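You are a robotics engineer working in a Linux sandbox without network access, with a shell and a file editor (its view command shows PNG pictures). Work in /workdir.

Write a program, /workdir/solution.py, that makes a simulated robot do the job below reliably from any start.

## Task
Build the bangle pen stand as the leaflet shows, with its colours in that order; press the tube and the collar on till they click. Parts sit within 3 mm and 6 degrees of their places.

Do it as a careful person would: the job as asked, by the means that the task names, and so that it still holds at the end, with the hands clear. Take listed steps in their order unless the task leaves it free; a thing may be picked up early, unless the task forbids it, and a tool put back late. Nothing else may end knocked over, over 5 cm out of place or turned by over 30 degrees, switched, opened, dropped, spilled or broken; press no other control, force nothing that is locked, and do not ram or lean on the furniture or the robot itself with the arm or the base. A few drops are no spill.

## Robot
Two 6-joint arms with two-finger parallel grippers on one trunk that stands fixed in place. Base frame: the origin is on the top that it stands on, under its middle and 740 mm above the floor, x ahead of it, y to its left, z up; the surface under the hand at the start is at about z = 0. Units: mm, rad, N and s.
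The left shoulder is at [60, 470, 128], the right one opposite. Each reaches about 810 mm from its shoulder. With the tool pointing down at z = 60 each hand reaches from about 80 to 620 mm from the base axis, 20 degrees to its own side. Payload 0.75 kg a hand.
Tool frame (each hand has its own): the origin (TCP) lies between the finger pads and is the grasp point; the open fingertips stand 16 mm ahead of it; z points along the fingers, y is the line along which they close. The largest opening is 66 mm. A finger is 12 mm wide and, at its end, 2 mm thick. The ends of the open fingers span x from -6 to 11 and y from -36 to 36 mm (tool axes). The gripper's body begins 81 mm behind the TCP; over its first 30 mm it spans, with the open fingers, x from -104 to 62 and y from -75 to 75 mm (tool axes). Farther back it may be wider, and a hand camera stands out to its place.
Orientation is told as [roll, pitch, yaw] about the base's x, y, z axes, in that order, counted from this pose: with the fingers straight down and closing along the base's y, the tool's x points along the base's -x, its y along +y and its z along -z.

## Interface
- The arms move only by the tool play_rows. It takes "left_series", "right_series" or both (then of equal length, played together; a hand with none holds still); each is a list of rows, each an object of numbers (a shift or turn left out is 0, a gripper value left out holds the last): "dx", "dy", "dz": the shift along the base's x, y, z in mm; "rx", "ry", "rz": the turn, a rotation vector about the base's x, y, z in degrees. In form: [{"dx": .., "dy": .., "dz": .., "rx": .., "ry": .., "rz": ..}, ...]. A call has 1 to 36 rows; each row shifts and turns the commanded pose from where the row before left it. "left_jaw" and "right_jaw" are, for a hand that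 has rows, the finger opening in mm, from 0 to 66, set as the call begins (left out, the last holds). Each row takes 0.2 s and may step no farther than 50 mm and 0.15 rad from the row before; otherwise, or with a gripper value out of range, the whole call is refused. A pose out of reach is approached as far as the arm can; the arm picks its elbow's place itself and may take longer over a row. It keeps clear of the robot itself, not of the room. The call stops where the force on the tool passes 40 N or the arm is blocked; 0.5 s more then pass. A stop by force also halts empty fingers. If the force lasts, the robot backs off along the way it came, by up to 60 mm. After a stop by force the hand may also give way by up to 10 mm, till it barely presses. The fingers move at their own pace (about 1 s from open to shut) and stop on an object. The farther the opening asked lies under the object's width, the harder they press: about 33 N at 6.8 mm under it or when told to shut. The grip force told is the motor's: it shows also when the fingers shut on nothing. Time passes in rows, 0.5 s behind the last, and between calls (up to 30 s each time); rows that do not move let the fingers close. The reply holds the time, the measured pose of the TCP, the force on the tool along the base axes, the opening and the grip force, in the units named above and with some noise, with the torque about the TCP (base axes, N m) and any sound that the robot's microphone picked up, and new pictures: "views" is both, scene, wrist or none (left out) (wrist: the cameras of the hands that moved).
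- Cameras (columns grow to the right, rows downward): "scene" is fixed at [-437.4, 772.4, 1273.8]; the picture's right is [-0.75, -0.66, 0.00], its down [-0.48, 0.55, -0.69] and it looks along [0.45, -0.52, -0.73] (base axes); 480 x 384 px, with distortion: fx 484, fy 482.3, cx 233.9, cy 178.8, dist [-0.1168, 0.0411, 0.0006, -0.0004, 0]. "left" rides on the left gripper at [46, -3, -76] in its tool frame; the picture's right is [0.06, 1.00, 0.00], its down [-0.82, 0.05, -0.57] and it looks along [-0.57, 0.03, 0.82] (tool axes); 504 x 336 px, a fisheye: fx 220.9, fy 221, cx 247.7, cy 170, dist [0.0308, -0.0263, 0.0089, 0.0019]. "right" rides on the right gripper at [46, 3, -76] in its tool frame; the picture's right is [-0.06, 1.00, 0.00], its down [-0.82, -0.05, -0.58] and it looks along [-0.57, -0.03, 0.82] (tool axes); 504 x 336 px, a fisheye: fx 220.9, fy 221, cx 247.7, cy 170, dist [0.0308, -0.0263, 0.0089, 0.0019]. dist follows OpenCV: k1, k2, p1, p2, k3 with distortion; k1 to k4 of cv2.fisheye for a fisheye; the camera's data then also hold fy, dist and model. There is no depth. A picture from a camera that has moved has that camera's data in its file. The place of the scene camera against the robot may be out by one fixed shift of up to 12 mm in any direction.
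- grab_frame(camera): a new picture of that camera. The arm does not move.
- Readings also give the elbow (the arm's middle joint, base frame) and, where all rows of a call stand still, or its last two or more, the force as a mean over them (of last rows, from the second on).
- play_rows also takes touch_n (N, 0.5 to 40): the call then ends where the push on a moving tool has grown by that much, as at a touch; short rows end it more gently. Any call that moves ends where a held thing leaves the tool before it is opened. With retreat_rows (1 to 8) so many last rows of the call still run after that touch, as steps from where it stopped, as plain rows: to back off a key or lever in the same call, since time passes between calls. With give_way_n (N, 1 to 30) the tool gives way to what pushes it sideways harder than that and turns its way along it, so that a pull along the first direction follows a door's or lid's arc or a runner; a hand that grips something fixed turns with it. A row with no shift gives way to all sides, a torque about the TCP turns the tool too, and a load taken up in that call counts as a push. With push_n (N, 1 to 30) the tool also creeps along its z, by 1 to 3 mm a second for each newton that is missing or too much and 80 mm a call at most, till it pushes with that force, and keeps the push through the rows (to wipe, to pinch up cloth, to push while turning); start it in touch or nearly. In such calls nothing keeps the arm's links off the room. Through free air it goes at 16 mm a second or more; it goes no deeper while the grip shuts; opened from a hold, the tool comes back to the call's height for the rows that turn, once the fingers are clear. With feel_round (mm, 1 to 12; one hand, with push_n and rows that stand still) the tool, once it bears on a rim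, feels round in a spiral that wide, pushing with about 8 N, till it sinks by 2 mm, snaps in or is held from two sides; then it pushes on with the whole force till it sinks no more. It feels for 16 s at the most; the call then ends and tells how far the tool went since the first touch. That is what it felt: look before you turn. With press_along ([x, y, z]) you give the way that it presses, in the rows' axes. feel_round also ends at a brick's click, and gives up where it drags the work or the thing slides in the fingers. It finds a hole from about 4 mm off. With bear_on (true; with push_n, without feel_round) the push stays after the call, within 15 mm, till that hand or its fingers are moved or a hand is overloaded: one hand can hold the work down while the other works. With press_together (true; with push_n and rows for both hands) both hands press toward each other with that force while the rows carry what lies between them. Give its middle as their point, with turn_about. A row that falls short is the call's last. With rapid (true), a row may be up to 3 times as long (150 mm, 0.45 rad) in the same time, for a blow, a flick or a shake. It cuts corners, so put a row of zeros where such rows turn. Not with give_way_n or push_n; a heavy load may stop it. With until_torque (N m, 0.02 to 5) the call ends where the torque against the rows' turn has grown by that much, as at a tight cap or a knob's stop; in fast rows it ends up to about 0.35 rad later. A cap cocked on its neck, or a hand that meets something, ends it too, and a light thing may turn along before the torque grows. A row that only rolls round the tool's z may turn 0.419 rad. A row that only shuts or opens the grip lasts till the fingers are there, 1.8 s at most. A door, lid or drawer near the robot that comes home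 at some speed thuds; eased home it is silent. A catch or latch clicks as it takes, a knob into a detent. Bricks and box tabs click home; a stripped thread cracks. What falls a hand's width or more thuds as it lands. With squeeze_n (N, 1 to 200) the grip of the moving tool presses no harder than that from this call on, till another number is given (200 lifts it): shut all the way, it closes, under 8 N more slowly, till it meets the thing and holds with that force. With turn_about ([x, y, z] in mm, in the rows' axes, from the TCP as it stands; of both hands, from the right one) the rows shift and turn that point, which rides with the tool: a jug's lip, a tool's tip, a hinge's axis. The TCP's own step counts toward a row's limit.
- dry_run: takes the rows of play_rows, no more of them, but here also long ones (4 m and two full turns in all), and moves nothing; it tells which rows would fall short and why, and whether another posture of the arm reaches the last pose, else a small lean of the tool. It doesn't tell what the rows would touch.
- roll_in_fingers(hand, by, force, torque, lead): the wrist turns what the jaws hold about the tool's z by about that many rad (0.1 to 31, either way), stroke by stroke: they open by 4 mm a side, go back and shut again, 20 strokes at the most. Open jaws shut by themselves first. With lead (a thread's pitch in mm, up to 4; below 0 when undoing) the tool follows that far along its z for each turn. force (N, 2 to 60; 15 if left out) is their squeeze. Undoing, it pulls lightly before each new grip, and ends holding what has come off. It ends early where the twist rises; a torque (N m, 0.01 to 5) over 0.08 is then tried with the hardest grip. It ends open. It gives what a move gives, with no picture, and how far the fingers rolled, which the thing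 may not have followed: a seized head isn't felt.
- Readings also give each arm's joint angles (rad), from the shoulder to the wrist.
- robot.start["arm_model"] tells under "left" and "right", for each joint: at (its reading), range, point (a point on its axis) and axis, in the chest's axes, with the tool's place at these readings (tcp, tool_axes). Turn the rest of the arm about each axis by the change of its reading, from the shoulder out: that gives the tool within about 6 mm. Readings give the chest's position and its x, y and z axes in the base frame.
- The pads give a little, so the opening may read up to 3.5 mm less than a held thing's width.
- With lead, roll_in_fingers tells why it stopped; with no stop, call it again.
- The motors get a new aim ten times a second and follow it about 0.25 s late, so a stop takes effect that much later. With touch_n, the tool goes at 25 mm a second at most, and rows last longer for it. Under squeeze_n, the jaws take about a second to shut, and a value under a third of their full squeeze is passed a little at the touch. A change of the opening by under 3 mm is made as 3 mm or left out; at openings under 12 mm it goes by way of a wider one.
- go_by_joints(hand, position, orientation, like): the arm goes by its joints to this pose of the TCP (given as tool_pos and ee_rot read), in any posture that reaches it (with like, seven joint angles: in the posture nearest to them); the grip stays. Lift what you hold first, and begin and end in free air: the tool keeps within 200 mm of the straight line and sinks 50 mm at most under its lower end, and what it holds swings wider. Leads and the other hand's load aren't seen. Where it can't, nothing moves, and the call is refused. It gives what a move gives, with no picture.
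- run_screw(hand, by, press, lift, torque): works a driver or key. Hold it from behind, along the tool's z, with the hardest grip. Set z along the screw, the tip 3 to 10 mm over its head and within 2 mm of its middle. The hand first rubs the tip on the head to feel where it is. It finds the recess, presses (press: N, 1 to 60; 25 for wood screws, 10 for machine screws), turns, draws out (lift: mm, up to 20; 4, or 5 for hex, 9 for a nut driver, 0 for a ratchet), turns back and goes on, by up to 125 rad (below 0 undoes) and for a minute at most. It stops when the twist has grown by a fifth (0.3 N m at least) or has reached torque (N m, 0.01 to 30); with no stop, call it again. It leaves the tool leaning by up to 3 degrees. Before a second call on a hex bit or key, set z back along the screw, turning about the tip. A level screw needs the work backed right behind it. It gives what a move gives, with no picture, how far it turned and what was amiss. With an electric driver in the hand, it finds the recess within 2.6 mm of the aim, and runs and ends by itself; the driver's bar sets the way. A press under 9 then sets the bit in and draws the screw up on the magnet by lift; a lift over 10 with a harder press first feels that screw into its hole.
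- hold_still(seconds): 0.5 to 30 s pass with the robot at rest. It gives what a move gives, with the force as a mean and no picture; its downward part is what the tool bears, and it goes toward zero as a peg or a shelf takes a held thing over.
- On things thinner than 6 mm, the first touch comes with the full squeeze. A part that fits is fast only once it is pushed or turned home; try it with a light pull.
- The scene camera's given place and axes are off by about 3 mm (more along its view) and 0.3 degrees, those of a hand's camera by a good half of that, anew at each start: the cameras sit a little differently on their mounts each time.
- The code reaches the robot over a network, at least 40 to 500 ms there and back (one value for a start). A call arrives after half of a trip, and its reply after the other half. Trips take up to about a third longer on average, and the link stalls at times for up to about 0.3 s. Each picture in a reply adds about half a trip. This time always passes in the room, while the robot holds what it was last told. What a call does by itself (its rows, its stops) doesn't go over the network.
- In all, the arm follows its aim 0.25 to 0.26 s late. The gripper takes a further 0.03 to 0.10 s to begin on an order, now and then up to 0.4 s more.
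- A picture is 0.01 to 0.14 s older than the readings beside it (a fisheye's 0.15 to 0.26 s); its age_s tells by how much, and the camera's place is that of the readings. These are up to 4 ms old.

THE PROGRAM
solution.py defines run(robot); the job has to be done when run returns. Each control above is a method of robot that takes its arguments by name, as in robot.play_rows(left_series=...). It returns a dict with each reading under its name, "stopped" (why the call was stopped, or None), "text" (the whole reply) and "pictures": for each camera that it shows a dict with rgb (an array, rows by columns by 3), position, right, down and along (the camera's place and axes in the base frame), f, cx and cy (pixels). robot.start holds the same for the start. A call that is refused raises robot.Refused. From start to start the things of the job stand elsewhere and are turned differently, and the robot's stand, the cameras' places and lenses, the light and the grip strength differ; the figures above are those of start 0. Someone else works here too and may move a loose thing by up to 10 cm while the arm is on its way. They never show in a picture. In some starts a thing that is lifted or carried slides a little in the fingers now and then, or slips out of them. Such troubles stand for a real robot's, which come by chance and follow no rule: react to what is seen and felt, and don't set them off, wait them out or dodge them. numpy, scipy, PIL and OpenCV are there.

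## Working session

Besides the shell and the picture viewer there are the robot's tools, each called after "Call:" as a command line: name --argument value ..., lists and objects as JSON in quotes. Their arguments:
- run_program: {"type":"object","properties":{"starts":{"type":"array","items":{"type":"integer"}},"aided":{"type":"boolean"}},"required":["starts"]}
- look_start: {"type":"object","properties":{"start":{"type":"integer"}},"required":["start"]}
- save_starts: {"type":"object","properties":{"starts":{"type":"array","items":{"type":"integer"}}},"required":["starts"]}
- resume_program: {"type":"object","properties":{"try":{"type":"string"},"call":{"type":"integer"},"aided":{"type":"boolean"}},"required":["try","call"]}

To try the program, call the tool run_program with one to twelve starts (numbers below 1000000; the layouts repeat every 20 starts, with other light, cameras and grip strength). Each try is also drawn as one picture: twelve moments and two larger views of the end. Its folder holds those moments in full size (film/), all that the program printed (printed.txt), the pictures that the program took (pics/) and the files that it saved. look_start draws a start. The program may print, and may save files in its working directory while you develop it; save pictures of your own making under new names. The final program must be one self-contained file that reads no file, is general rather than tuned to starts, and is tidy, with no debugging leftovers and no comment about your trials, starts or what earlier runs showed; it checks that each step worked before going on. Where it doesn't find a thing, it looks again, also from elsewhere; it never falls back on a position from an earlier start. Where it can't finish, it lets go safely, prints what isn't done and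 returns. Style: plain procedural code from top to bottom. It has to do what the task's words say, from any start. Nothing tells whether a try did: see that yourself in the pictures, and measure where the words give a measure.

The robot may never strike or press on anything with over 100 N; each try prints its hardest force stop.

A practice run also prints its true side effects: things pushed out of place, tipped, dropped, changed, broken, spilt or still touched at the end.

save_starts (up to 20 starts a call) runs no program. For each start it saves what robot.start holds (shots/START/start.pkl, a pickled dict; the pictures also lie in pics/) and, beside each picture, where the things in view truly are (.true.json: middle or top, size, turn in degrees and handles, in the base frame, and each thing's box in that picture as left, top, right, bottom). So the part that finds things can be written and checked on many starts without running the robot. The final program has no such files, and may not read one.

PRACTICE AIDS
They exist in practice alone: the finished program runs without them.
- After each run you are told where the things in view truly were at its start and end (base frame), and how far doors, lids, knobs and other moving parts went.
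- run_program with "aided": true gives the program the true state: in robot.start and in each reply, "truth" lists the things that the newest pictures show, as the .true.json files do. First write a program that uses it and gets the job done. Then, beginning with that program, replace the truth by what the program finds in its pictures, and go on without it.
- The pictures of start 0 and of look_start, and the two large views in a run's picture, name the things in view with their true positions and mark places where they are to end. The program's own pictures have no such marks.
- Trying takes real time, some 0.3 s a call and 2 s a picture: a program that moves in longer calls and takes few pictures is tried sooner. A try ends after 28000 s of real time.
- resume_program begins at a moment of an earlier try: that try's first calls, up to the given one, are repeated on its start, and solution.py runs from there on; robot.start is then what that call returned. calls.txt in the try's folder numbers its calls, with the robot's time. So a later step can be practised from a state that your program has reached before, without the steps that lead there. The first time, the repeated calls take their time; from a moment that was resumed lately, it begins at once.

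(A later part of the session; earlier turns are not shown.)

```bash
cd /workdir && cat src/p3*.py
```

```text
# ---------------------------------------------------------------- finding the parts

CELL = 2.5
GRID = np.stack(np.meshgrid(np.arange(-20, 600., CELL), np.arange(-440, 441., CELL), [0.], indexing='ij'), -1)[:, :, 0]
ROUND_PARTS = ['foot'] + BANGLES + [SPARE, 'collar']
# Height of a part's middle when it lies on the board.
REST = dict(dict.fromkeys(BANGLES + [SPARE], 19.5), foot=25., collar=17.5, tube=36.5, divider=58.)


def in_view(pic, point):
    return sample(pic['free'], pixels(pic, point + 15 * np.r_[np.eye(3), -np.eye(3)][None])).mean() > .6


def plan_view(pics, name, height):
    """A part's colour on a level plane, as a mean over the pictures, and where they show that plane."""
    colour = count = 0
    for pic in pics:
        key = (height, *pic['pose'][0])
        if pic.get('plan', [None])[0] != key:
            uv = pixels(pic, GRID + Z * height).astype(np.float32)
            near = norm(GRID - pic['pose'][0]) < 1.8 * pic['pose'][0][2] + 60
            pic['plan'] = key, uv, sample(pic['free'], uv) * near
        _, uv, free = pic['plan']
        colour, count = colour + sample(colour_map(pic, name), uv) * free, count + free
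    return colour / np.maximum(count, 1), np.minimum(count, 1)


def window(size):
    """Coordinates of the cells of a square mask that reaches `size` from its middle."""
    cells = int(size / CELL)
    return np.mgrid[-cells:cells + 1, -cells:cells + 1] * CELL


def mean_under(view, mask):
    """The mean colour under a mask at each place of a plan view, and the share of the mask that is in view."""
    mask = (mask / mask.sum()).astype(np.float32)
    colour, free = (cv2.filter2D(image, -1, mask, borderType=cv2.BORDER_CONSTANT) for image in view)
    return colour / np.maximum(free, .05), free


def contrast(view, mask, *surroundings):
    """How much more colour a plan view shows under a mask than under each of some others."""
    colour, free = mean_under(view, mask)
    beside = [mean_under(view, around) for around in surroundings]
    return np.min([(colour - mean) * share for mean, share in beside], 0) * (free > .55)


def peaks(w, score, count, least):
    """The best cells of a score over the grid, at least 2 cm apart and in front of the leaflet."""
    score, cells = score * (GRID[..., 0] < (w.parts['foot'][0][0] + 235 if 'foot' in w.parts else np.inf)), []
    while len(cells) < count and score.max() > least:
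        i, k = np.unravel_index(score.argmax(), score.shape)
        cells.append((i, k))
        score[max(i - 8, 0):i + 9, max(k - 8, 0):k + 9] = 0
        least = max(least, .5 * score.max())
    return cells


def rated_fit(pics, name, guess, slack, reaches):
    """Fits a guess to the nearest pictures that show it. The match counts only as far as the rest agrees."""
    if len(pics) > 1:
        showing = [pic for pic in pics if in_view(pic, guess[0])]
        pics = sorted(showing, key=lambda pic: norm(pic['pose'][0] - guess[0]))[:4]
    fit = fit_part(pics, name, guess, slack, reaches)
    fit.match *= fit.view > (.3 if name == 'divider' else .45)
    if name == 'tube' and fit.match:
        fit.match *= .5 + .5 * np.median([tube_likeness(pic, fit.pose) for pic in pics])
    return fit


def best_fit(pics, name, guesses, slack, least=.45, tries=0, good=.8):
    """The best fit from some guesses, or None. Till one is good, it makes so many tries from poses around them."""
    fits = [rated_fit(pics, name, guess, slack, (7, 4, 2)) for guess in guesses]
    best = max(fits, key=lambda fit: fit.match, default=None)
    random = np.random.default_rng(0)
    for k in range(tries):
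        if not best or best.match > good:
            break
        (position, axes), scale = ((guesses[k // 3 % len(guesses)], 1), (best.pose, .5), (best.pose, .15))[k % 3]
        step = random.normal(size=6) * slack * scale
        top, turn = .7 * SIZES[name][1] * axes[:, 2], rot(step[3:])
        fit = rated_fit(pics, name, (position + step[:3] + top - turn @ top, turn @ axes), slack, (14, 8, 4, 2))
        if fit.match > best.match + .03:
            best = fit
    return best if best and best.match > least else None


def round_places(w, pics, name, count, height=18):
    """Where the pictures show a ring or a disc of a part's colour at some height."""
    radii = {'foot': (0, 25, 44, 57), 'collar': (13, 20, 28, 36), 'tube': (0, 0, 22, 31)}
    hole, inner, outer, beyond = radii.get(name, (17, 24, 31, 38))
    radius = np.hypot(*window(beyond + 8))
    view = plan_view(pics, name, height)
    if (view[0] > .3).sum() < 30:
        return []
    around = (radius < hole) * 4. + (radius > beyond) * (radius < beyond + 8)
    score = contrast(view, (radius > inner) & (radius < outer), around)
    return [GRID[cell] + Z * height for cell in peaks(w, score, count, .12)]


def find_round(w, pics, name):
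    """A bangle, the collar or the foot, lying flat or tilted where no other round part is."""
    taken = [pose[0] for alike, pose in w.parts.items() if alike != name and alike in ('foot', 'yellow', 'collar')]
    places = [place for place in round_places(w, pics, name, 5)
              if name not in ('yellow', 'collar') or all(norm(place - spot) > 30 for spot in taken)]
    fit = best_fit(pics, name, [(place, np.eye(3)) for place in places[:3]], [10, 10, 10, .1, .1, .01], .3)
    return fit and refit_round(pics, name, fit.pose[0])


def refit_round(pics, name, place):
    """The best fit near a place. A part is taken to lie flat unless a tilt fits clearly better.

    The collar may lie on its pearls; which face is up is settled later, in the hand.
    """
    level, slack = (place, np.eye(3)), [6, 6, 6, .005, .005, .005]
    flat = best_fit(pics, name, [level], slack)
    over = name == 'collar' and best_fit(pics, name, [turned_over(level)], slack)
    if over and (not flat or over.match > flat.match + .08):
        flat, over.pose = over, turned_over(over.pose)
    if name == 'foot' or (flat and flat.match > .85):
        return flat
    guesses = [(place, rot(.28 * axis)) for axis in (X, -X, Y, -Y, 0 * Z)]
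    tilted = best_fit(pics, name, guesses, [6, 6, 6, .2, .2, .01])
    if tilted and (not flat or (tilted.match > flat.match + .04 and angle(tilted.pose[1][:, 2], Z) > .07)):
        return tilted
    return flat


def lying(heading):
    """Axes of a part that lies with its top toward a heading."""
    return rot(Z * heading) @ rot(Y * np.pi / 2)


def find_tube(w, pics):
    """The tube, lying (a brown band at the end of a pale barrel) or standing (a brown disc high up)."""
    view = plan_view(pics, 'tube', 58)
    x, y = window(72)
    headings, scores = np.radians(np.arange(0, 360, 12)), []
    for heading in headings:
        along, across = x * np.cos(heading) + y * np.sin(heading), abs(y * np.cos(heading) - x * np.sin(heading))
        barrel = [(along > low) & (along < high) & (across < 15) for low, high in ((-18, -7), (-68, -18))]
        scores.append(contrast(view, (abs(along) < 4) & (across < 13), *barrel))
    scores, guesses = np.array(scores), []
    for cell, turn in itertools.product(peaks(w, scores.max(0), 8, .2), (0, np.pi)):
        axes = lying(headings[scores[:, cell[0], cell[1]].argmax()] + turn)
        guesses.append((GRID[cell] + Z * REST['tube'] - 37.5 * axes[:, 2], axes))
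    fit = best_fit(pics, 'tube', guesses, [10, 10, 2, .03, .03, .2], .2, 48, .6)
    fits = [fit and refit_tube(w, pics, fit.pose)]
    fits += [refit_tube(w, pics, (place - 42 * Z, np.eye(3))) for place in round_places(w, pics, 'tube', 2, 98)]
    fits = [fit for fit in fits if fit and fit.match > (.68 if rests_squarely(fit.pose) else .84)]
    return max(fits, key=lambda fit: fit.match, default=None)


def rests_squarely(pose):
    """Whether the tube lies level or stands straight, at a height where it can."""
    slope = np.arcsin(min(abs(pose[1][2, 2]), 1))
    return (slope < .15 and 15 < pose[0][2] < 45) or (slope > 1.42 and 35 < pose[0][2] < 90)


def refit_tube(w, pics, pose):
    """The best fit near a pose, trying a lying tube's band at either end. It rests flat unless it clearly doesn't."""
    position, axes = pose
    if is_upright(pose):
        return best_fit(pics, 'tube', [pose], [6, 6, 8, .05, .05, .01], .65, 12)
    axes = lying(np.arctan2(axes[1, 2], axes[0, 2]))
    position = np.r_[position[:2], ground(w, position) + LYING['tube']]
    guesses = [(position + axes @ [0, aside, back], rot(Z * turn) @ axes)
               for aside in (0, -6, 6) for back, turn in ((0, 0), (-8, np.pi))]
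    flat = best_fit(pics, 'tube', guesses, [6, 6, .7, .01, .01, .15], .55, 36, .75)
    if flat and flat.match > .78:
        return flat
    loose = best_fit(pics, 'tube', [pose] + guesses[:2], [6, 6, 6, .15, .15, .15], .6, 36)
    return loose if loose and (not flat or loose.match > flat.match + .08) else flat


def find_divider(w, pics):
    """The standing divider: its colour at several heights over one place."""
    disc = np.hypot(*window(6)) < 6
    score = np.mean([mean_under(plan_view(pics, 'divider', height), disc)[0] for height in (20, 55, 95)], 0)
    guesses = [(GRID[cell] + Z * REST['divider'], rot(Z * yaw))
               for cell in peaks(w, score, 2, .5) for yaw in np.radians([0, 22, 45, 67])]
    return best_fit(pics, 'divider', guesses, [10, 10, 2, .02, .02, .3])


def find_fallen(w, pics, name):
    """A ring that stands on its edge, or the divider lying on two of its vanes."""
    size = 40 if name == 'divider' else 18
    score = mean_under(plan_view(pics, name, BOARD_TOP + LYING[name]), np.hypot(*window(size)) < size)[0]
    guesses = [grounded(w, name, spun((GRID[cell], lying(heading)), np.pi / 4))
               for cell in peaks(w, score, 1, .3) for heading in np.radians(range(0, 360, 20))]
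    return best_fit(pics, name, guesses, [10, 10, 2, .03, .03, .2], .6, 36)


def is_caught(w, pose):
    """Whether a ring at this pose is up on the stand."""
    return pose[0][2] > 80 and norm(pose[0][:2] - w.parts['foot'][0][:2]) < 45


def find_caught(w, pics, name):
    """A ring that has caught on the tube's rim: it lies on it, hangs off to one side or dips into the tube."""
    ways = [(5, 120, .25), (13, 117, .6), (21, 110, 1.), (-12, 123, .5), (-6, 128, 1.2)]
    guesses = [compose(over_foot(w, height, heading), (aside * X, rot(Y * tilt)))
               for heading in np.radians(range(0, 360, 30)) for aside, height, tilt in ways]
    pics = [pic['whole'] for pic in pics if in_view(pic['whole'], guesses[0][0])]
    return pics and best_fit(pics, name, guesses, [6, 6, 6, .2, .2, .2], .5, 90)


def seek(w, pics, name):
    """Seeks a part anywhere in some pictures. After a mishap it may also lie otherwise, if that fits clearly better."""
    if name == 'tube':
        return find_tube(w, pics)
    fit = find_divider(w, pics) if name == 'divider' else find_round(w, pics, name)
    if name in w.tumbled:
        for finder in [find_fallen] + [find_caught] * (name != 'divider'):
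            odd = None if fit and fit.match > .85 else finder(w, pics, name)
            fit = odd if odd and (not fit or odd.match > fit.match + .08) else fit
    return fit


def find(w, pics, name):
    fit = seek(w, pics, name)
    if fit:
        note_part(w, name, fit.pose)
    return fit


def note_part(w, name, pose):
    """Notes a part's pose. A round part that has been moved becomes a new landmark, if it lies down flat enough."""
    w.parts[name] = pose
    if name not in ROUND_PARTS or not is_upright(pose) or pose[0][2] > 80:
        w.mark_of.pop(name, None)
    elif name not in w.mark_of or norm(w.marks[w.mark_of[name]].place - pose[0]) > 6:
        w.mark_of[name] = len(w.marks)
        w.marks.append(SimpleNamespace(name=name, place=pose[0]))


# ---------------------------------------------------------------- calibration

ERROR_SIZES = np.array([.017, .009, .007, .05, .035, .05, 1.5, 1.5, 1.5, 7, 4, 2, .003, .003, .003])


def calibrate_camera(w, side):
    """Finds the camera's usual tint and, from the edges of the open fingers, how far it sits off its place."""
    pics = [pic for pic in w.pics if pic['side'] == side]
    w.arms[side].white = np.median([pic['white'] for pic in pics], 0)
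    pic, shift = pics[-1], np.zeros(3)
    rgb = np.percentile([p['rgb'] for p in pics], 70, 0).astype(np.float32)
    dark = darkness(rgb)
    edges = FINGER_EDGES + Y * pic['opening'] / 2
    points = np.linspace(edges[:, 0], edges[:, 1], 20, axis=1)[:, 3:-2].reshape(-1, 3)
    tangents = np.repeat(unit(FINGER_EDGES[:, 1] - FINGER_EDGES[:, 0]), 15, 0)
    outward = np.repeat([X, -Y, -Y], 15, 0)
    points, tangents, outward = (np.vstack([v, v * [1, -1, 1]]) @ pic['mount'][1] for v in (points, tangents, outward))
    for reach in (12, 6, 3, 2):
        local = points - (pic['mount'][0] + shift) @ pic['mount'][1]
        uv, normals = edge_pixels(pic['lens'], local, tangents, outward)
        offset, score, _ = seek_edges(rgb, np.ones_like(dark), dark, uv, normals, reach, 0)
        moved = project(pic['lens'], local - pic['mount'][1][:, None] / 100)
        slope = ((moved - uv) * normals).sum(2).T * 100
        change = np.zeros(3)
        for _ in range(5):
            weighted = slope.T * 4 * score / (1 + (4 * (slope @ change - offset) / reach) ** 2)
            change = np.linalg.solve(weighted @ slope + np.eye(3) / 4, weighted @ offset - shift / 4)
        shift = shift + change
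    w.arms[side].camera_shift = shift


def on_board(w, position, margin):
    return (abs(position[:2] - w.parts['foot'][0][:2] - [40, 0]) < np.array([140, 280]) - margin).all()


def calibrate(w, rounds):
    """Adjusts both arms' errors and the landmarks' places until all sightings agree.

    A landmark is a round part at one place. `rounds` are the scales at which sightings count as wrong.
    """
    sides = list(w.arms)
    for scale in rounds:
        size = 30 + 3 * len(w.marks)
        weights = np.r_[np.tile(1 / ERROR_SIZES ** 2, 2), np.full(size - 30, 1e-6)]
        pull = np.r_[-weights[:30] * np.concatenate([w.arms[side].errors for side in sides]), np.zeros(size - 30)]
        for k, mark in enumerate(w.marks):
            off = REST[mark.name] - mark.place[2]
            if mark.name == 'foot' or on_board(w, mark.place, 5):
                weights[32 + 3 * k] = 16 / (1 + (off / (.6 * scale)) ** 2) ** (1 if mark.name == 'foot' else 2)
                pull[32 + 3 * k] = weights[32 + 3 * k] * off
        normal = np.diag(weights)
        for pic in w.pics:
            eye, axes = pic['pose'] = camera_pose(w, pic)
            arm = w.arms[pic['side']]
            tool, points, directions = chain(pic['side'], pic['q'] + arm.errors[:6])
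            for k, seen in pic['sightings']:
                place = w.marks[k].place
                local, ray, distance = (place - eye) @ axes, unit(seen), norm(seen)
                slope = axes.T @ np.c_[-np.cross(directions, place - points).T, -tool[1], -np.eye(3)]
                slope = np.c_[slope, np.cross(local, np.eye(3)).T, axes.T]
                along = np.outer(ray, ray)
                whiten = along / (.5 + distance ** 2 / 15000) + (np.eye(3) - along) / (.3 + .001 * distance)
                off, slope = whiten @ (seen - local), whiten @ slope
                trust = 1 / (1 + off @ off / (3 * scale) ** 2) ** 2
                columns = np.r_[15 * sides.index(pic['side']) + np.arange(15), 30 + 3 * k + np.arange(3)]
                normal[np.ix_(columns, columns)] += trust * slope.T @ slope
                pull[columns] += trust * slope.T @ off
        change = np.linalg.solve(normal, pull)
        for i, side in enumerate(sides):
            w.arms[side].errors += change[15 * i:15 * i + 15]
        for k, mark in enumerate(w.marks):
            mark.place = mark.place + change[30 + 3 * k:33 + 3 * k]
    for pic in w.pics:
        pic['pose'] = camera_pose(w, pic)
    for name, k in w.mark_of.items():
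        w.parts[name] = w.marks[k].place, w.parts[name][1]


def add_sightings(w, pic):
    """Measures the landmarks that a picture shows at their places, and gives their names."""
    pic['sightings'] = []
    for name, k in w.mark_of.items():
        pose = w.parts[name]
        distance = norm(pose[0] - pic['pose'][0])
        if distance < 450 and in_view(pic, pose[0]):
            fit = fit_part([pic], name, pose, [4, 4, 4, .005, .005, .005], (6, 3, 2))
            if fit.view > .55 and fit.match > .55 and norm(fit.pose[0] - pose[0]) < 4 + distance / 40:
                pic['sightings'].append((k, compose(inverse(pic['pose']), fit.pose)[0]))
    return [w.marks[k].name for k, _ in pic['sightings']]


def first_calibration(w):
    """Calibrates from pictures whose places are still centimetres off, and tells whether they show the foot."""
    w.marks, w.mark_of, w.parts = [], {}, {}
    for name in ('foot', 'red', 'green', 'blue', 'pink', SPARE):
        fits = [(pic, best_fit([pic], name, [(place, np.eye(3)) for place in round_places(w, [pic], name, 2)],
                               [25, 25, 25, .1, .1, .01], .55)) for pic in w.pics]
        fits = [(pic, fit.pose) for pic, fit in fits if fit and abs(fit.pose[0][2]) < 70]
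        if fits:
            places = np.array([pose[0] for _, pose in fits])
            near = norm(places[:, None] - places) < 50
            note_part(w, name, (np.median(places[near[near.sum(1).argmax()]], 0), np.eye(3)))
            for pic, pose in fits:
                pic['sightings'].append((w.mark_of[name], compose(inverse(pic['pose']), pose)[0]))
    if 'foot' not in w.parts:
        return False
    calibrate(w, [30, 30, 15, 8, 4, 2])
    w.marks, w.mark_of, w.parts = [], {}, {}
    for name in ROUND_PARTS:
        find(w, w.pics, name)
    if 'foot' not in w.parts:
        return False
    for _ in range(2):
        for pic in w.pics:
            add_sightings(w, pic)
        calibrate(w, [3, 1.5, 1, 1])
    return True
```

```bash
cd /workdir && cat src/p4*.py src/p6*.py
```

```text
# ---------------------------------------------------------------- motion

STIFFNESS = np.array([150, 360, 190, 50, 50, 10]) * 1000.  # N mm per rad


def lag(q, heading):
    """How far the joints come to rest from their command: friction holds them back, and two of them sag."""
    reach = (rot(Y * q[1]) @ UPPER_ARM)[0] + FOREARM * np.sin(q[1] + q[2])
    friction = np.array([2, .034 * reach, 9, 2, 2.5, 2])
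    return (np.array([0, .034 * reach + 1, 14, 0, 0, 0]) - heading * friction) / 1000


def new_arm(side, start):
    """An arm's state: its commanded pose, and its errors (joint zeros, tool shift, base shift, camera turn)."""
    q = read_joints(start, side)
    return SimpleNamespace(q=q, command=forward(side, q - lag(q, 0)), offset=np.zeros(6), heading=np.zeros(6),
                           errors=np.zeros(15), camera_shift=np.zeros(3), white=None, opening=start[side + '_width'])


def true_pose(w, side, q=None):
    """Where the tool really is at these joint readings."""
    errors = w.arms[side].errors
    position, axes = forward(side, (w.arms[side].q if q is None else q) + errors[:6])
    return position + axes @ errors[6:9] + errors[9:12], axes


def true_joints(w, side, pose):
    """The joint readings at which the tool really is at this pose, or None."""
    errors = w.arms[side].errors
    q = joints_for(side, (pose[0] - pose[1] @ errors[6:9] - errors[9:12], pose[1]))
    return None if q is None else q - errors[:6]


def camera_pose(w, pic):
    arm = w.arms[pic['side']]
    mount = pic['mount'][0] + arm.camera_shift, pic['mount'][1] @ rot(arm.errors[12:])
    return compose(true_pose(w, pic['side'], pic['q']), mount)


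def take_reply(w, reply):
    w.reply = reply
    sounds = [line for line in reply['text'].splitlines() if line.startswith('heard')]
    w.clicked |= any('snap' in sound or 'click' in sound for sound in sounds)
    for side, arm in w.arms.items():
        q = read_joints(reply, side)
        arm.heading = np.where(abs(q - arm.q) > .0025, np.sign(q - arm.q), arm.heading)
        arm.q, arm.opening = q, reply[side + '_width']


def rows_through(poses, step=35, turn_step=.14):
    """Rows that lead from the first of some poses through the others."""
    rows = []
    for a, b in zip(poses, poses[1:]):
        shift, turn = b[0] - a[0], rotvec(b[1] @ a[1].T)
        count = int(max(norm(shift) / step, norm(turn) / turn_step)) + 1
        values = np.r_[shift, np.degrees(turn)] / count
        rows += [dict(zip(('dx', 'dy', 'dz', 'rx', 'ry', 'rz'), values.tolist()))] * count
    return rows


def can_reach(w, side, *poses):
    """Asks the robot whether the arm gets to some true poses in turn without meeting its own body."""
    corners = [w.arms[side].q] + [true_joints(w, side, pose) for pose in poses]
    if any(q is None for q in corners):
        return False
    path = [forward(side, q) for a, b in zip(corners, corners[1:]) for q in np.linspace(a, b, 7)[1:]]
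    rows = rows_through([w.arms[side].command] + path, np.inf, np.inf)
    return 'fall short' not in w.robot.dry_run(**{side + '_series': rows})['text']


def play(w, side, path, rest=0, jaw=None, step=35, **options):
    """Plays commanded poses as rows, with `rest` still rows at the end. Tells why it stopped, if it did."""
    arm = w.arms[side]
    path = [arm.command] + path
    rows, arm.command = rows_through(path, step) + [{}] * rest, path[-1]
    views = options.pop('views', 'none')
    if jaw is not None:
        options[side + '_jaw'] = float(jaw)
    for first in range(0, len(rows), 36):
        options[side + '_series'] = rows[first:first + 36]
        take_reply(w, w.robot.play_rows(views=views if first + 36 >= len(rows) else 'none', **options))
        if w.reply['stopped'] or 'out of reach' in w.reply['text']:
            arm.command = read_pose(w.reply, side)
            break
    return w.reply['stopped']


def joint_path(corners, size=.07):
    """Joint angles in small steps from the first of some corners through the others."""
    legs = [np.linspace(a, b, int(abs(b - a).max() / size) + 2)[1:]
            for a, b in zip(corners, corners[1:]) if abs(b - a).max() > 1e-4]
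    return np.vstack(legs or corners[-1:])


def follow(w, side, path, **options):
    """Takes the joint readings along a path, leading each joint by its friction and sag."""
    arm = w.arms[side]
    commands, last, heading = [], arm.q, arm.heading
    for q in path:
        heading = np.where(abs(q - last) > .001, np.sign(q - last), heading)
        commands.append(q - lag(q, heading) - arm.offset)
        last = q
    before = arm.q
    stopped = play(w, side, [forward(side, q) for q in commands], **options)
    if stopped:
        raise Trouble(f'the {side} arm was stopped: {stopped}')
    arm.offset += .4 * np.clip(arm.q - path[-1], -.015, .015) * (abs(arm.q - before) > .01)


def straight(w, side, pose, **options):
    """Moves the tool in a straight line to a true pose."""
    position, axes = true_pose(w, side)
    turn = rotvec(pose[1] @ axes.T)
    shares = np.linspace(0, 1, int(max(norm(pose[0] - position) / 12, norm(turn) / .08)) + 2)[1:]
    path = [true_joints(w, side, (position + t * (pose[0] - position), rot(t * turn) @ axes)) for t in shares]
    if any(q is None for q in path):
        raise Trouble('a place is out of reach')
    follow(w, side, path, **options)


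def nudge(w, side, pose, point):
    """A short move, counted from the last command, that takes a point of the tool to where `pose` would put it."""
    arm, axes = w.arms[side], true_pose(w, side)[1]
    q, command = true_joints(w, side, (pose[0] + (pose[1] - axes) @ point, axes)), joints_for(side, arm.command)
    if q is None or command is None:
        raise Trouble('a place is out of reach')
    heading = np.where(abs(q - arm.q) > .0007, np.sign(q - arm.q), arm.heading)
    lead = (lag(q, arm.heading) - lag(q, heading)) * [.7, .7, .7, 0, .5, 0]
    stopped = play(w, side, [forward(side, command + q - arm.q + lead)], step=2.5)
    arm.heading = heading
    return stopped


def miss(w, side, pose, point):
    """How far a point of the tool is from where `pose` would put it."""
    position, axes = true_pose(w, side)
    return position - pose[0] + (axes - pose[1]) @ point


def backed(pose, way, distance):
    return pose[0] - distance * way, pose[1]


def glide(w, side, pose, point=16 * Z, way=-Z, size=5):
    """Closes in on a pose along a way, in short moves that correct the drift. Gives how far short the tool stays."""
    stalled, corrections = 0, 0
    off = miss(w, side, pose, point)
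    while stalled < 9 and corrections < 3 and (off @ way < -1.5 or norm(np.cross(off, way)) > 1.3):
        left = -off @ way
        step = size if left > size + 1.5 else max(left, 0)
        stopped = nudge(w, side, backed(pose, way, left - step), point)
        off = miss(w, side, pose, point)
        advance = max(left + off @ way, 0)
        stalled = 9 if stopped else 0 if advance > .6 * step else stalled + step - advance
        corrections += step < 1.5
    return -off @ way


def relax(w, side):
    """Aims at where the tool is, so that the arm no longer pushes on what it touches."""
    arm = w.arms[side]
    play(w, side, [forward(side, arm.q - lag(arm.q, 0) - arm.offset)], step=3)


def set_jaw(w, side, opening, **options):
    """Opens or shuts the fingers with the arm at rest, and gives the opening that they come to."""
    play(w, side, [], rest=2 + int(abs(w.arms[side].opening - opening) / 14), jaw=opening, **options)
    return w.arms[side].opening


def look(w, side):
    """Takes a picture. Of the earlier ones, only what the calibration needs is kept."""
    play(w, side, [], rest=1, views='wrist')
    w.pics = [{key: pic[key] for key in ('side', 'q', 'mount', 'sightings')} for pic in w.pics]
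    w.pics.append(read_picture(w, side, w.reply))
    return w.pics[-1]


def raised(pose, height):
    return pose[0] + Z * height, pose[1]


def press(w, side, pose, force):
    """Aims at a true pose, and beyond it by just the joints' give under a downward force at the fingertips."""
    arm, q = w.arms[side], true_joints(w, side, pose)
    if q is None:
        raise Trouble('a place is out of reach')
    (position, axes), points, directions = chain(side, q + arm.errors[:6])
    torque = np.cross(directions, position + 16 * axes[:, 2] - points) @ (-force * Z)
    command = q + torque / STIFFNESS - lag(q, np.sign(torque) * (abs(torque) > 300)) - arm.offset
    return play(w, side, [forward(side, command)], step=4, rest=1)


# ---------------------------------------------------------------- looking around

# Places of the left tool (the right one mirrors them): x, y, z, then heading, lean and roll in degrees.
SURVEY = [(320, 250, 220, 10, 20, 20), (330, 290, 190, -50, 0, -30), (210, 300, 220, 25, -22, 0),
          (170, 230, 200, -35, -12, 0), (200, 60, 200, -85, -10, 0), (330, 40, 200, -35, 15, 0),
          (300, 150, 190, -130, -15, 0)]


def survey_pose(side, view, lift):
    x, y, z, heading, lean, roll = view
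    s = SIDES[side]
    return np.array([x, s * y, z + lift]), aim(*np.radians([s * heading, lean, s * roll]))


def survey(w):
    """Looks over the board with both hands, calibrates them and finds the parts; if need be, again from higher up."""
    replies = [(side, w.reply) for side in SIDES]
    follow(w, 'right', joint_path([w.arms['right'].q, home_joints('right')]))
    for lift in (0, 30):
        for side in SIDES:
            for view in SURVEY:
                path = joint_path([w.arms[side].q, joints_for(side, survey_pose(side, view, lift))])
                follow(w, side, path, rest=2, views='wrist')
                replies.append((side, w.reply))
            follow(w, side, joint_path([w.arms[side].q, home_joints(side)]))
        w.pics = [read_picture(w, side, reply) for side, reply in replies]
        for side in SIDES:
            calibrate_camera(w, side)
        w.pics = [read_picture(w, side, reply) for side, reply in replies]
        if first_calibration(w):
            find(w, w.pics, 'tube')
            find(w, w.pics, 'divider')
            return
    raise Trouble('the foot is not to be seen')


def held_part(w, side):
    """Name and pose of the part in a hand."""
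    held = w.held[side]
    return held.name, compose(true_pose(w, side), held.pose)


def refit(w, pic, name):
    """Fits a loose part near its noted place."""
    pose = w.parts[name]
    if name == 'tube':
        return refit_tube(w, [pic], pose)
    if name in ROUND_PARTS and is_caught(w, pose):
        return best_fit([pic['whole']], name, [pose], [5, 5, 5, .15, .15, .04], .45, 45)
    if name in ROUND_PARTS and is_upright(pose):
        return refit_round([pic], name, pose[0])
    return best_fit([pic], name, [pose], [6, 6, 2, .02, .02, .15])


def observe(w, side):
    """Takes a picture, refines the calibration with it, and notes loose parts that have been moved into its view."""
    pic = look(w, side)
    scene = hidden(pic, [held_part(w, hand) for hand in w.held] + [(name, w.parts[name]) for name in w.built[1:]])
    confirmed = add_sightings(w, scene)
    pic['sightings'] = scene['sightings']
    calibrate(w, [2, 1, 1])
    scene['pose'] = pic['pose']
    for name in set(ROUND_PARTS + ['divider']) - set(confirmed + w.built + [held.name for held in w.held.values()]):
        fit = name == 'divider' and name in w.parts and refit(w, scene, name)
        if fit and fit.match > .75:
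            continue
        fit = seek(w, [scene], name)
        if fit and fit.match > .7 and fit.view > .7 and angle(pic['pose'][0] - fit.pose[0], Z) < 1:
            if norm(fit.pose[0] - w.parts.get(name, fit.pose)[0]) < 150:
                note_part(w, name, fit.pose)
    return pic, scene


def look_at(w, point, distance=150):
    """Takes a picture of a point from above it, with the hand that gets there more easily; None if neither does."""
    options = []
    for side, lean, back in itertools.product(SIDES, np.radians([0, 15, 30, 45]), (0, 50)):
        toward = unit((point - shoulder(side)) * [1, 1, 0])
        axes = aim(np.arctan2(toward[1], toward[0]), lean)
        pose = point - back * toward - distance * axes[:, 2], axes
        gap = clearance(w, body_points(pose))
        cost = strain_at(w, side, pose) + 10 * lean + back / 10 + max(40 - gap, 0) + 100 * (gap < 15)
        options.append((cost, side, pose))
    cost, side, pose = min(options, key=lambda option: option[0])
    if cost < 100:
        park(w, other(side))
        travel(w, side, pose, rest=2, jaw=WIDE)
        return observe(w, side)[1]


def search(w, name, near):
    """Looks for a part over the board and around it, beginning near to where it was."""
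    places = [over_foot(w, 30)[0] + [x, y, 0] for x in (-190, -80, 30, 140) for y in range(-360, 361, 120)]
    scenes = []
    for place in [np.r_[near[:2], 30]] + sorted(places, key=lambda place: norm(place - near)):
        scene = look_at(w, place, 170)
        if scene:
            scenes = scenes[-2:] + [scene]
            if find(w, [scene], name) or (len(scenes) > 1 and find(w, scenes, name)):
                return
    raise Trouble(f'the {name} is not to be seen')


def feels_part(w, side):
    """Whether a round part keeps the fingers apart. The divider is too thin to be felt."""
    return w.arms[side].opening > 40


def fit_held(w, side, pic):
    """Measures how the part sits in the hand, where it may have slid or swung. Tells whether the picture shows it."""
    held, tool = w.held[side], true_pose(w, side)
    view = dict(pic, pose=compose(inverse(tool), pic['pose']))
    slack = [4, .7, 4, .03, .15, .03] if held.name == 'divider' else [4, 1, 4, .06, .15, .1]
    good = .8 if held.name in ('tube', 'divider') else .6
    pad, down = 10 * Z, -tool[1][2] * [1, 0, 1]
    from_pad = held.pose[0] - pad, held.pose[1]
    shifted = [compose((pad + slide * down, rot(Y * turn)), from_pad)
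               for slide in (0, 5, 10) for turn in np.radians(range(-80, 81, 8))]
    for guesses, least in (([held.pose], .45), (shifted, .55)):
        fit = best_fit([view], held.name, guesses, slack, least, 120, good)
        if fit and fit.view > .38 and norm((fit.pose[0] - pad) @ fit.pose[1] - from_pad[0] @ from_pad[1]) < 25:
            held.pose = fit.pose
            return True
    return False


def measure_held(w, side):
    """Takes a picture and measures the held part; raises Trouble if that is gone or can't be made out."""
    name = w.held[side].name
    pic, scene = observe(w, side)
    if name != 'divider' and not feels_part(w, side):
        raise Trouble(f'the {name} has left the hand')
    if not fit_held(w, side, pic):
        raise Trouble(f'the {name} is not to be seen in the hand')
    return scene


def stand_axis(w, scene):
    """Where a picture shows the middle of the foot, which has some play between its pegs."""
    place = w.parts['foot'][0]
    foot = fit_part([scene], 'foot', w.parts['foot'], [3, 3, .7, .005, .005, .005], (6, 3, 2))
    if foot.view > .4 and foot.match > .55:
        place = foot.pose[0]
    return place[:2]
```

```bash
cd /workdir && cat src/p5*.py; cat dev/drop.sh; cat dev/inject3.py; cat dev/dl.sh
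```

```text
# ---------------------------------------------------------------- room for the arms

# Radius and half height; of the foot, only its wide top counts.
SIZES = dict(dict.fromkeys(BANGLES + [SPARE], (29.5, 7.5)), foot=(53, 3), collar=(29.5, 5.5), tube=(24.5, 42),
             divider=(21.5, 46))
# Height of the axis of a part on its side.
LYING = dict(dict.fromkeys(BANGLES + ['collar'], 29.5), tube=24.5, divider=15.5)
LEAFLET_LEAN = np.radians(27)


def hand_points(opening):
    """Points on the outside of the fingers, the gripper's body, its camera and the wrist (tool frame)."""
    points = [(x, sign * (opening / 2 + y), 16 - back) for back in (0, 6, 13, 22, 35, 52, 74) for sign in (1, -1)
              for x in (-6 - .35 * back, 0, min(8 + .27 * back, 25)) for y in (.1 * back, 2.2 + .42 * back)]
    points += itertools.product((-45, -12, 22), (-75, -45, -15, 15, 45, 75), (-81, -111))
    points += itertools.product((-104, -75), (-22, 0, 22), (-81, -111))
    points += itertools.product((32, 62), (-24, 0, 24), (-68, -90, -115))
    points += [(50 * np.cos(a), 50 * np.sin(a), z) for a in np.arange(8) * np.pi / 4 for z in (-150, -190, -230)]
    return np.array(points, float)


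FINGER_POINTS = 84
WIDE, NARROW = 66, 16
HAND_POINTS = {opening: hand_points(opening) for opening in (WIDE, NARROW)}


def opening_for(name):
    """How far the fingers are open next to a part: the divider is held by one vane."""
    return NARROW if name == 'divider' else WIDE


def body_points(pose, opening=WIDE):
    return HAND_POINTS[opening] @ pose[1].T + pose[0]


def part_points(name, pose):
    radius, half = SIZES[name]
    return np.vstack([circle(radius, height, 8)[0] for height in (-half, 0, half)]) @ pose[1].T + pose[0]


def gap_to(points, name, pose):
    local = (points - pose[0]) @ pose[1]
    out, up = np.hypot(local[:, 0], local[:, 1]) - SIZES[name][0], abs(local[:, 2]) - SIZES[name][1]
    return (np.hypot(np.maximum(out, 0), np.maximum(up, 0)) + np.minimum(np.maximum(out, up), 0)).min()


def ground(w, points):
    """Height of the board or the table under some points."""
    return BOARD_TOP * (abs(points[..., :2] - w.parts['foot'][0][:2] - [40, 0]) < [143, 283]).all(-1)


def grounded(w, name, pose):
    """A part's pose, raised if it would lie within the board or the table."""
    (radius, half), rise = SIZES[name], abs(pose[1][2, 2])
    tilted = half * rise + radius * norm(pose[1][:2, 2]) - 1
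    lowest = max(ground(w, pose[0]) + half, tilted) if rise > .7 else ground(w, pose[0]) + LYING[name]
    return raised(pose, max(lowest - pose[0][2], 0))


def clearance(w, points, but=()):
    """The least gap from some points to the parts, the robot's mast and shoulders, and the leaflet behind the board."""
    x, y, z = points.T
    behind = max(pose[0][0] + (195 if name == 'foot' else SIZES[name][0] + 5) for name, pose in w.parts.items()) - x
    mast = np.hypot(x + .4 * np.maximum(z - 80, 0), y) - np.interp(z, (80, 130), (54, 32))
    shoulders = np.hypot(x - 60, abs(y) - 470) - np.interp(z, (75, 110), (110, 60))
    gaps = [(behind * np.cos(LEAFLET_LEAN) + z * np.sin(LEAFLET_LEAN)).min(), mast.min(), shoulders.min()]
    return min(gaps + [gap_to(points, name, pose) for name, pose in w.parts.items() if name not in but])


def strain(side, q):
    """How awkward a posture is: 0 is easy; infinite where a joint, the wrist's lock or the elbow's room bars it."""
    if q is None:
        return np.inf
    margins = np.r_[q - JOINT_LOW, JOINT_HIGH - q, q[2] - .42, q[4] - .2]
    elbow_out = 470 - (300 * np.sin(q[1]) + 59.5 * np.cos(q[1]) - 59.5) * np.sin(q[0])
    if margins.min() < .07 or elbow_out > (550 if side == 'right' else 620):
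        return np.inf
    return 60 * (np.maximum(.45 - margins, 0) ** 2).sum() + .5 * abs(q[5]) + abs(q[3])


def strain_at(w, side, *poses):
    return max(strain(side, true_joints(w, side, pose)) for pose in poses)


def other(side):
    return 'left' if side == 'right' else 'right'


def gap_at(w, side, q):
    """The least gap from the hand, with what it holds, to anything at these joint readings."""
    pose, held = true_pose(w, side, q), w.held.get(side)
    points = body_points(pose)
    if held:
        points = np.vstack([points, part_points(held.name, compose(pose, held.pose))])
    gaps = [clearance(w, points), points[:, 2].min() - 21]
    if other(side) in w.held:
        gaps.append(gap_to(points, *held_part(w, other(side))))
    return min(gaps)


def crowding(w, side, corners):
    """How much too near the hand comes to anything on a joint path, 0 if it is clear. At its ends less room will do."""
    path = np.vstack([corners[0], joint_path(corners, .03)])
    gaps = np.array([gap_at(w, side, q) for q in path])
    way = np.r_[0, np.cumsum(norm(np.diff(path, axis=0)))]
    wanted = np.minimum(np.minimum(gaps[0] + 50 * way, gaps[-1] + 50 * (way[-1] - way)) - 1, 14)
    return (np.maximum(wanted - gaps, 0) ** 2).sum() + 20 * sum(strain(side, q) == np.inf for q in path[2:-2])


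def travel(w, side, pose, **options):
    """Goes to a true pose: straight up, across by the joints at a height where the way is clear, and straight down."""
    start, end = true_pose(w, side), true_joints(w, side, pose)
    if end is None:
        raise Trouble('a place is out of reach')
    near = norm(pose[0] - start[0]) < 60 and norm(rotvec(pose[1] @ start[1].T)) < .6
    routes = []
    for back, height in itertools.product((0, 50), (0, 140, 170, 200, 250)[not near:]):
        level = height and max(height, pose[0][2])
        columns = [[true_joints(w, side, raised(p, up)) for up in np.linspace(0, max(level - p[0][2], 0), 5)]
                   for p in (backed(start, start[1][:, 2], back), pose)]
        rise, sink = ([q for q in column if strain(side, q) < np.inf] for column in columns)
        corners = [w.arms[side].q] + rise + ([home_joints(side)] if height > 200 else []) + sink[::-1] + [end]
        routes.append((crowding(w, side, corners), corners))
        if routes[-1][0] == 0:
            break
    follow(w, side, joint_path(min(routes, key=lambda route: route[0])[1]), **options)


def home_joints(side):
    return joints_for(side, (np.array([300, 360 * SIDES[side], 230.]), aim(-.4 * SIDES[side])))


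def park(w, side):
    if abs(w.arms[side].q - home_joints(side)).max() > .1:
        travel(w, side, true_pose(w, side, home_joints(side)))


# ---------------------------------------------------------------- choice of grips

def end_grip(name, lean, depth=None):
    """The tool's pose in a part's frame, over its top: across a round part, or on one vane of the divider."""
    axes = aim(0, lean)
    aside = 13.5 - 8 * lean if name == 'divider' else 0
    depth = depth or GRIP_DEPTH[name] + 4 * lean ** 2
    return Z * depth - X * aside - 15 * axes[:, 2], axes


def turns_of(name):
    """The turns about its axis at which a part may be held, and may end."""
    return np.radians(np.arange(0, 360, 90 if name == 'divider' else 10))


def spun(pose, turn):
    """A pose turned about its own z."""
    return pose[0], pose[1] @ rot(Z * turn)


def over_foot(w, height, turn=0.):
    return np.r_[w.parts['foot'][0][:2], height], rot(Z * turn)


def plan_placing(w, side, name, grip):
    """The cost of putting a part in its place with this grip, and the part's best turn about the stand's axis."""
    options = []
    for turn in turns_of(name):
        low, high = (compose(over_foot(w, height, turn), grip) for height in (SEAT[name], ABOVE[name]))
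        cost = strain_at(w, side, low, high)
        if cost < np.inf:
            points = body_points(low)
            gap = min(clearance(w, points, w.built + [name]), clearance(w, points[FINGER_POINTS:], [name]) + 8)
            options.append((cost + 3 * max(15 - gap, 0) + 100 * (gap < 3), turn))
    return min(options, default=(np.inf, 0.))


def grasp_cost(w, side, name, pose):
    """The cost of taking a part with the tool at `pose`, coming from above. What has been tried costs more."""
    cost = strain_at(w, side, pose, raised(pose, HOVER))
    if cost == np.inf:
        return cost
    points = body_points(pose, opening_for(name))
    gap = min(clearance(w, points + Z * up, [name]) for up in (0, HOVER / 2, HOVER))
    low = points[:, 2] - ground(w, points)
    cost += 15 * sum(norm(pose[0] - tried[0]) < 12 and norm(rotvec(pose[1] @ tried[1].T)) < .35 for tried in w.tried)
    return cost + 2 * max(14 - gap, 0) + 100 * (gap < 2) + 100 * (low.min() < .5 or low[36:].min() < 8)


def plan_top_grasp(w, name):
    """The part's pose, the arm and the grip for taking it by its top: either face, for a ring on its edge."""
    faces = [w.parts[name]]
    if name in ROUND_PARTS and not is_upright(faces[0]):
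        faces.append(turned_over(faces[0]))
    leans = np.radians(range(0, 29, 7) if name == 'divider' else range(-49, 50, 7))
    options = []
    for lean, side in itertools.product(sorted(leans, key=abs), SIDES):
        if any(option[0] < 25 * abs(lean) for option in options):
            break
        placing = plan_placing(w, side, name, end_grip(name, lean))[0] + 25 * abs(lean)
        for face, turn in itertools.product(faces, turns_of(name)) if placing < np.inf else ():
            grip = compose(spun(ORIGIN, turn), end_grip(name, lean))
            options.append((placing + grasp_cost(w, side, name, compose(face, grip)), face, side, grip))
    return cheapest(options, name)


def cheapest(options, name):
    best = min(options, key=lambda option: option[0], default=[np.inf])
    if best[0] >= 100:
        raise Trouble(f'there is no room to take the {name}')
    return best[1:]


def plan_side_grasp(w, name):
    """The part's pose, the arm and the grip for taking it by its lower half, leaving its top to the other hand."""
    position, axes = w.parts[name]
    heading = np.arctan2(axes[1, 2], axes[0, 2])
    short, cants = (23, [45, -45]) if name == 'divider' else (4, [0, 15, -15, 30, -30])
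    choices = list(itertools.product((-14, -24, -6), np.radians([0, 15, 30, -15]), (0, np.pi), np.radians(cants)))
    options = []
    for side in SIDES:
        placing = min(plan_placing(w, other(side), name, end_grip(name, lean))[0] + 25 * lean
                      for lean in np.radians([0, 7, 14, 21]))
        for along, lean, roll, cant in choices:
            tool = rot(axes[:, 2] * cant) @ aim(heading, lean, roll)
            pose = position + along * axes[:, 2] - short * tool[:, 2], tool
            cost = placing + grasp_cost(w, side, name, pose)
            cost += abs(along + 14) / 4 + 5 * abs(lean) + 10 * abs(cant) + 5 * (lean < 0)
            options.append((cost, w.parts[name], side, compose(inverse(w.parts[name]), pose)))
    return cheapest(options, name)


def plan_handover(w, giver):
    """Where the held part is offered top first, and the other hand's grip on it."""
    held, taker = w.held[giver], other(giver)
    name, turns = held.name, np.radians(np.arange(0, 360, 15))
    lean = min(np.radians([0, 7, 14, 21]), key=lambda a: plan_placing(w, taker, name, end_grip(name, a))[0] + 25 * a)
    grips = [compose(spun(ORIGIN, turn), end_grip(name, lean)) for turn in turns_of(name)]
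    pair_gaps = [norm(body_points(grip)[:, None] - body_points(inverse(held.pose))).min() for grip in grips]
    headings, rises = np.radians([60, 90, 120]), np.radians([15, 35, 55])
    options = []
    for x, z, heading, rise in itertools.product((220, 280, 340), (130, 170), headings, rises):
        part = np.array([x, 0., z]), rot(Z * heading * SIDES[taker]) @ rot(Y * (np.pi / 2 - rise))
        giving, turn = min((strain_at(w, giver, compose(spun(part, turn), inverse(held.pose))), turn) for turn in turns)
        if giving == np.inf:
            continue
        part = spun(part, turn)
        approaches = [(compose(part, grip), compose(backed(part, part[1][:, 2], -HOVER), grip)) for grip in grips]
        taking, k = min((strain_at(w, taker, *poses) + 2 * max(22 - pair_gaps[k], 0), k)
                        for k, poses in enumerate(approaches))
        hands = [compose(part, inverse(held.pose)), *approaches[k]]
        points = np.vstack([body_points(pose) for pose in hands] + [part_points(name, part)])
        gap = min(clearance(w, points), points[:, 2].min() - BOARD_TOP)
        options.append((giving + taking + z / 40 + 2 * max(30 - gap, 0) + 100 * (gap < 12), part, grips[k]))
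    return cheapest(options, name)


def plan_setting_down(w, side):
    """A free place on the board for the held part: as it should rest or, failing that, as it hangs in the fingers."""
    held = w.held[side]
    places = list(itertools.product(range(-60, 141, 40), range(-240, 241, 40), np.radians(range(0, 360, 30))))
    options = []
    for resting, penalty in ((held.resting, 0), (DOWN @ held.pose[1], 40)):
        for dx, dy, turn in places:
            part = grounded(w, held.name, (over_foot(w, 0)[0] + [dx, dy, 0], rot(Z * turn) @ resting))
            gap = clearance(w, np.vstack([part[0], part_points(held.name, part)]))
            if gap > 15:
                cost = grasp_cost(w, side, held.name, compose(part, inverse(held.pose)))
                options.append((cost + max(50 - gap, 0) / 15 + penalty, part))
        if any(cost < 40 for cost, _ in options):
            break
    return cheapest(options, held.name)[0]
#!/bin/bash
# drop.sh RUN PART SEED DROPS LO HI
cd /workdir; R=$(ls -d runs/$1* | head -1)
cat src/p*.py dev/dbg.py dev/inject3.py > solution.py
echo "CK='/workdir/$R/ck_put_$2.pkl';SEED=$3;DROPS=$4;OFF=($5,$6)" >> solution.py
grep "checkpoint put_$2 " $R/log.txt | tail -1


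# ======== dev only: repeated off-centre drops over the stand
def run(robot):
    w=restore(robot,CK);W.append(w);rng=np.random.default_rng(SEED);(side,),=[tuple(w.held)];name=w.held[side].name;TARGET[0]=name
    try:
        for k in range(DROPS):
            bring_above(w,side);a=rng.uniform(0,6.28);r=rng.uniform(*OFF)
            P=true_pose(w,side);straight(w,side,(P[0]+[r*np.cos(a),r*np.sin(a),rng.uniform(0,10)],P[1]),rest=2)
            set_jaw(w,side,66);play(w,side,[],rest=4);set_jaw(w,side,30)
            forget(w,name);free_hands(w);w.tried=[];w.tumbled.add(name)
            there=is_in_place(w,side,name) or is_in_place(w,other(side),name)
            print('   XX DROP',k,round(r),round(np.degrees(a)),'call',w.robot.n,'inplace',there,truth(w,name),truth(w,'foot'))
            NOTES.append(('drop',w.robot.n,truth(w,name)))
            if there:
                if name not in BANGLES: break
                w.parts[name]=over_foot(w,SEAT[name])
            for attempt in range(2):
                try:
                    side=pick_up(w,name);print('   XX TAKEN',w.robot.n,truth(w,name),truth(w,'foot'));break
                except Trouble as e:
                    print('   XX FAILED',e);forget(w,name);free_hands(w)
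            else: break
        else:
            w.clicked=False;put_on(w,side,name);print('   XX FINAL',is_in_place(w,side,name),truth(w,name),truth(w,'foot'))
    finally: dump(w);print('END calls',w.robot.n,'t',w.reply['clock'])
#!/bin/bash
grep -v "axis\|glide\|checkpoint\|NOT IN\|inplace [a-z]* [TF]" /workdir/runs/$1*/log.txt | sed 's/\.0\b//g; s/\]) (\[.*, 25\].*/])/; s/, array([^)]*)//' | cut -c1-${2:-150} | head -${3:-80}
```

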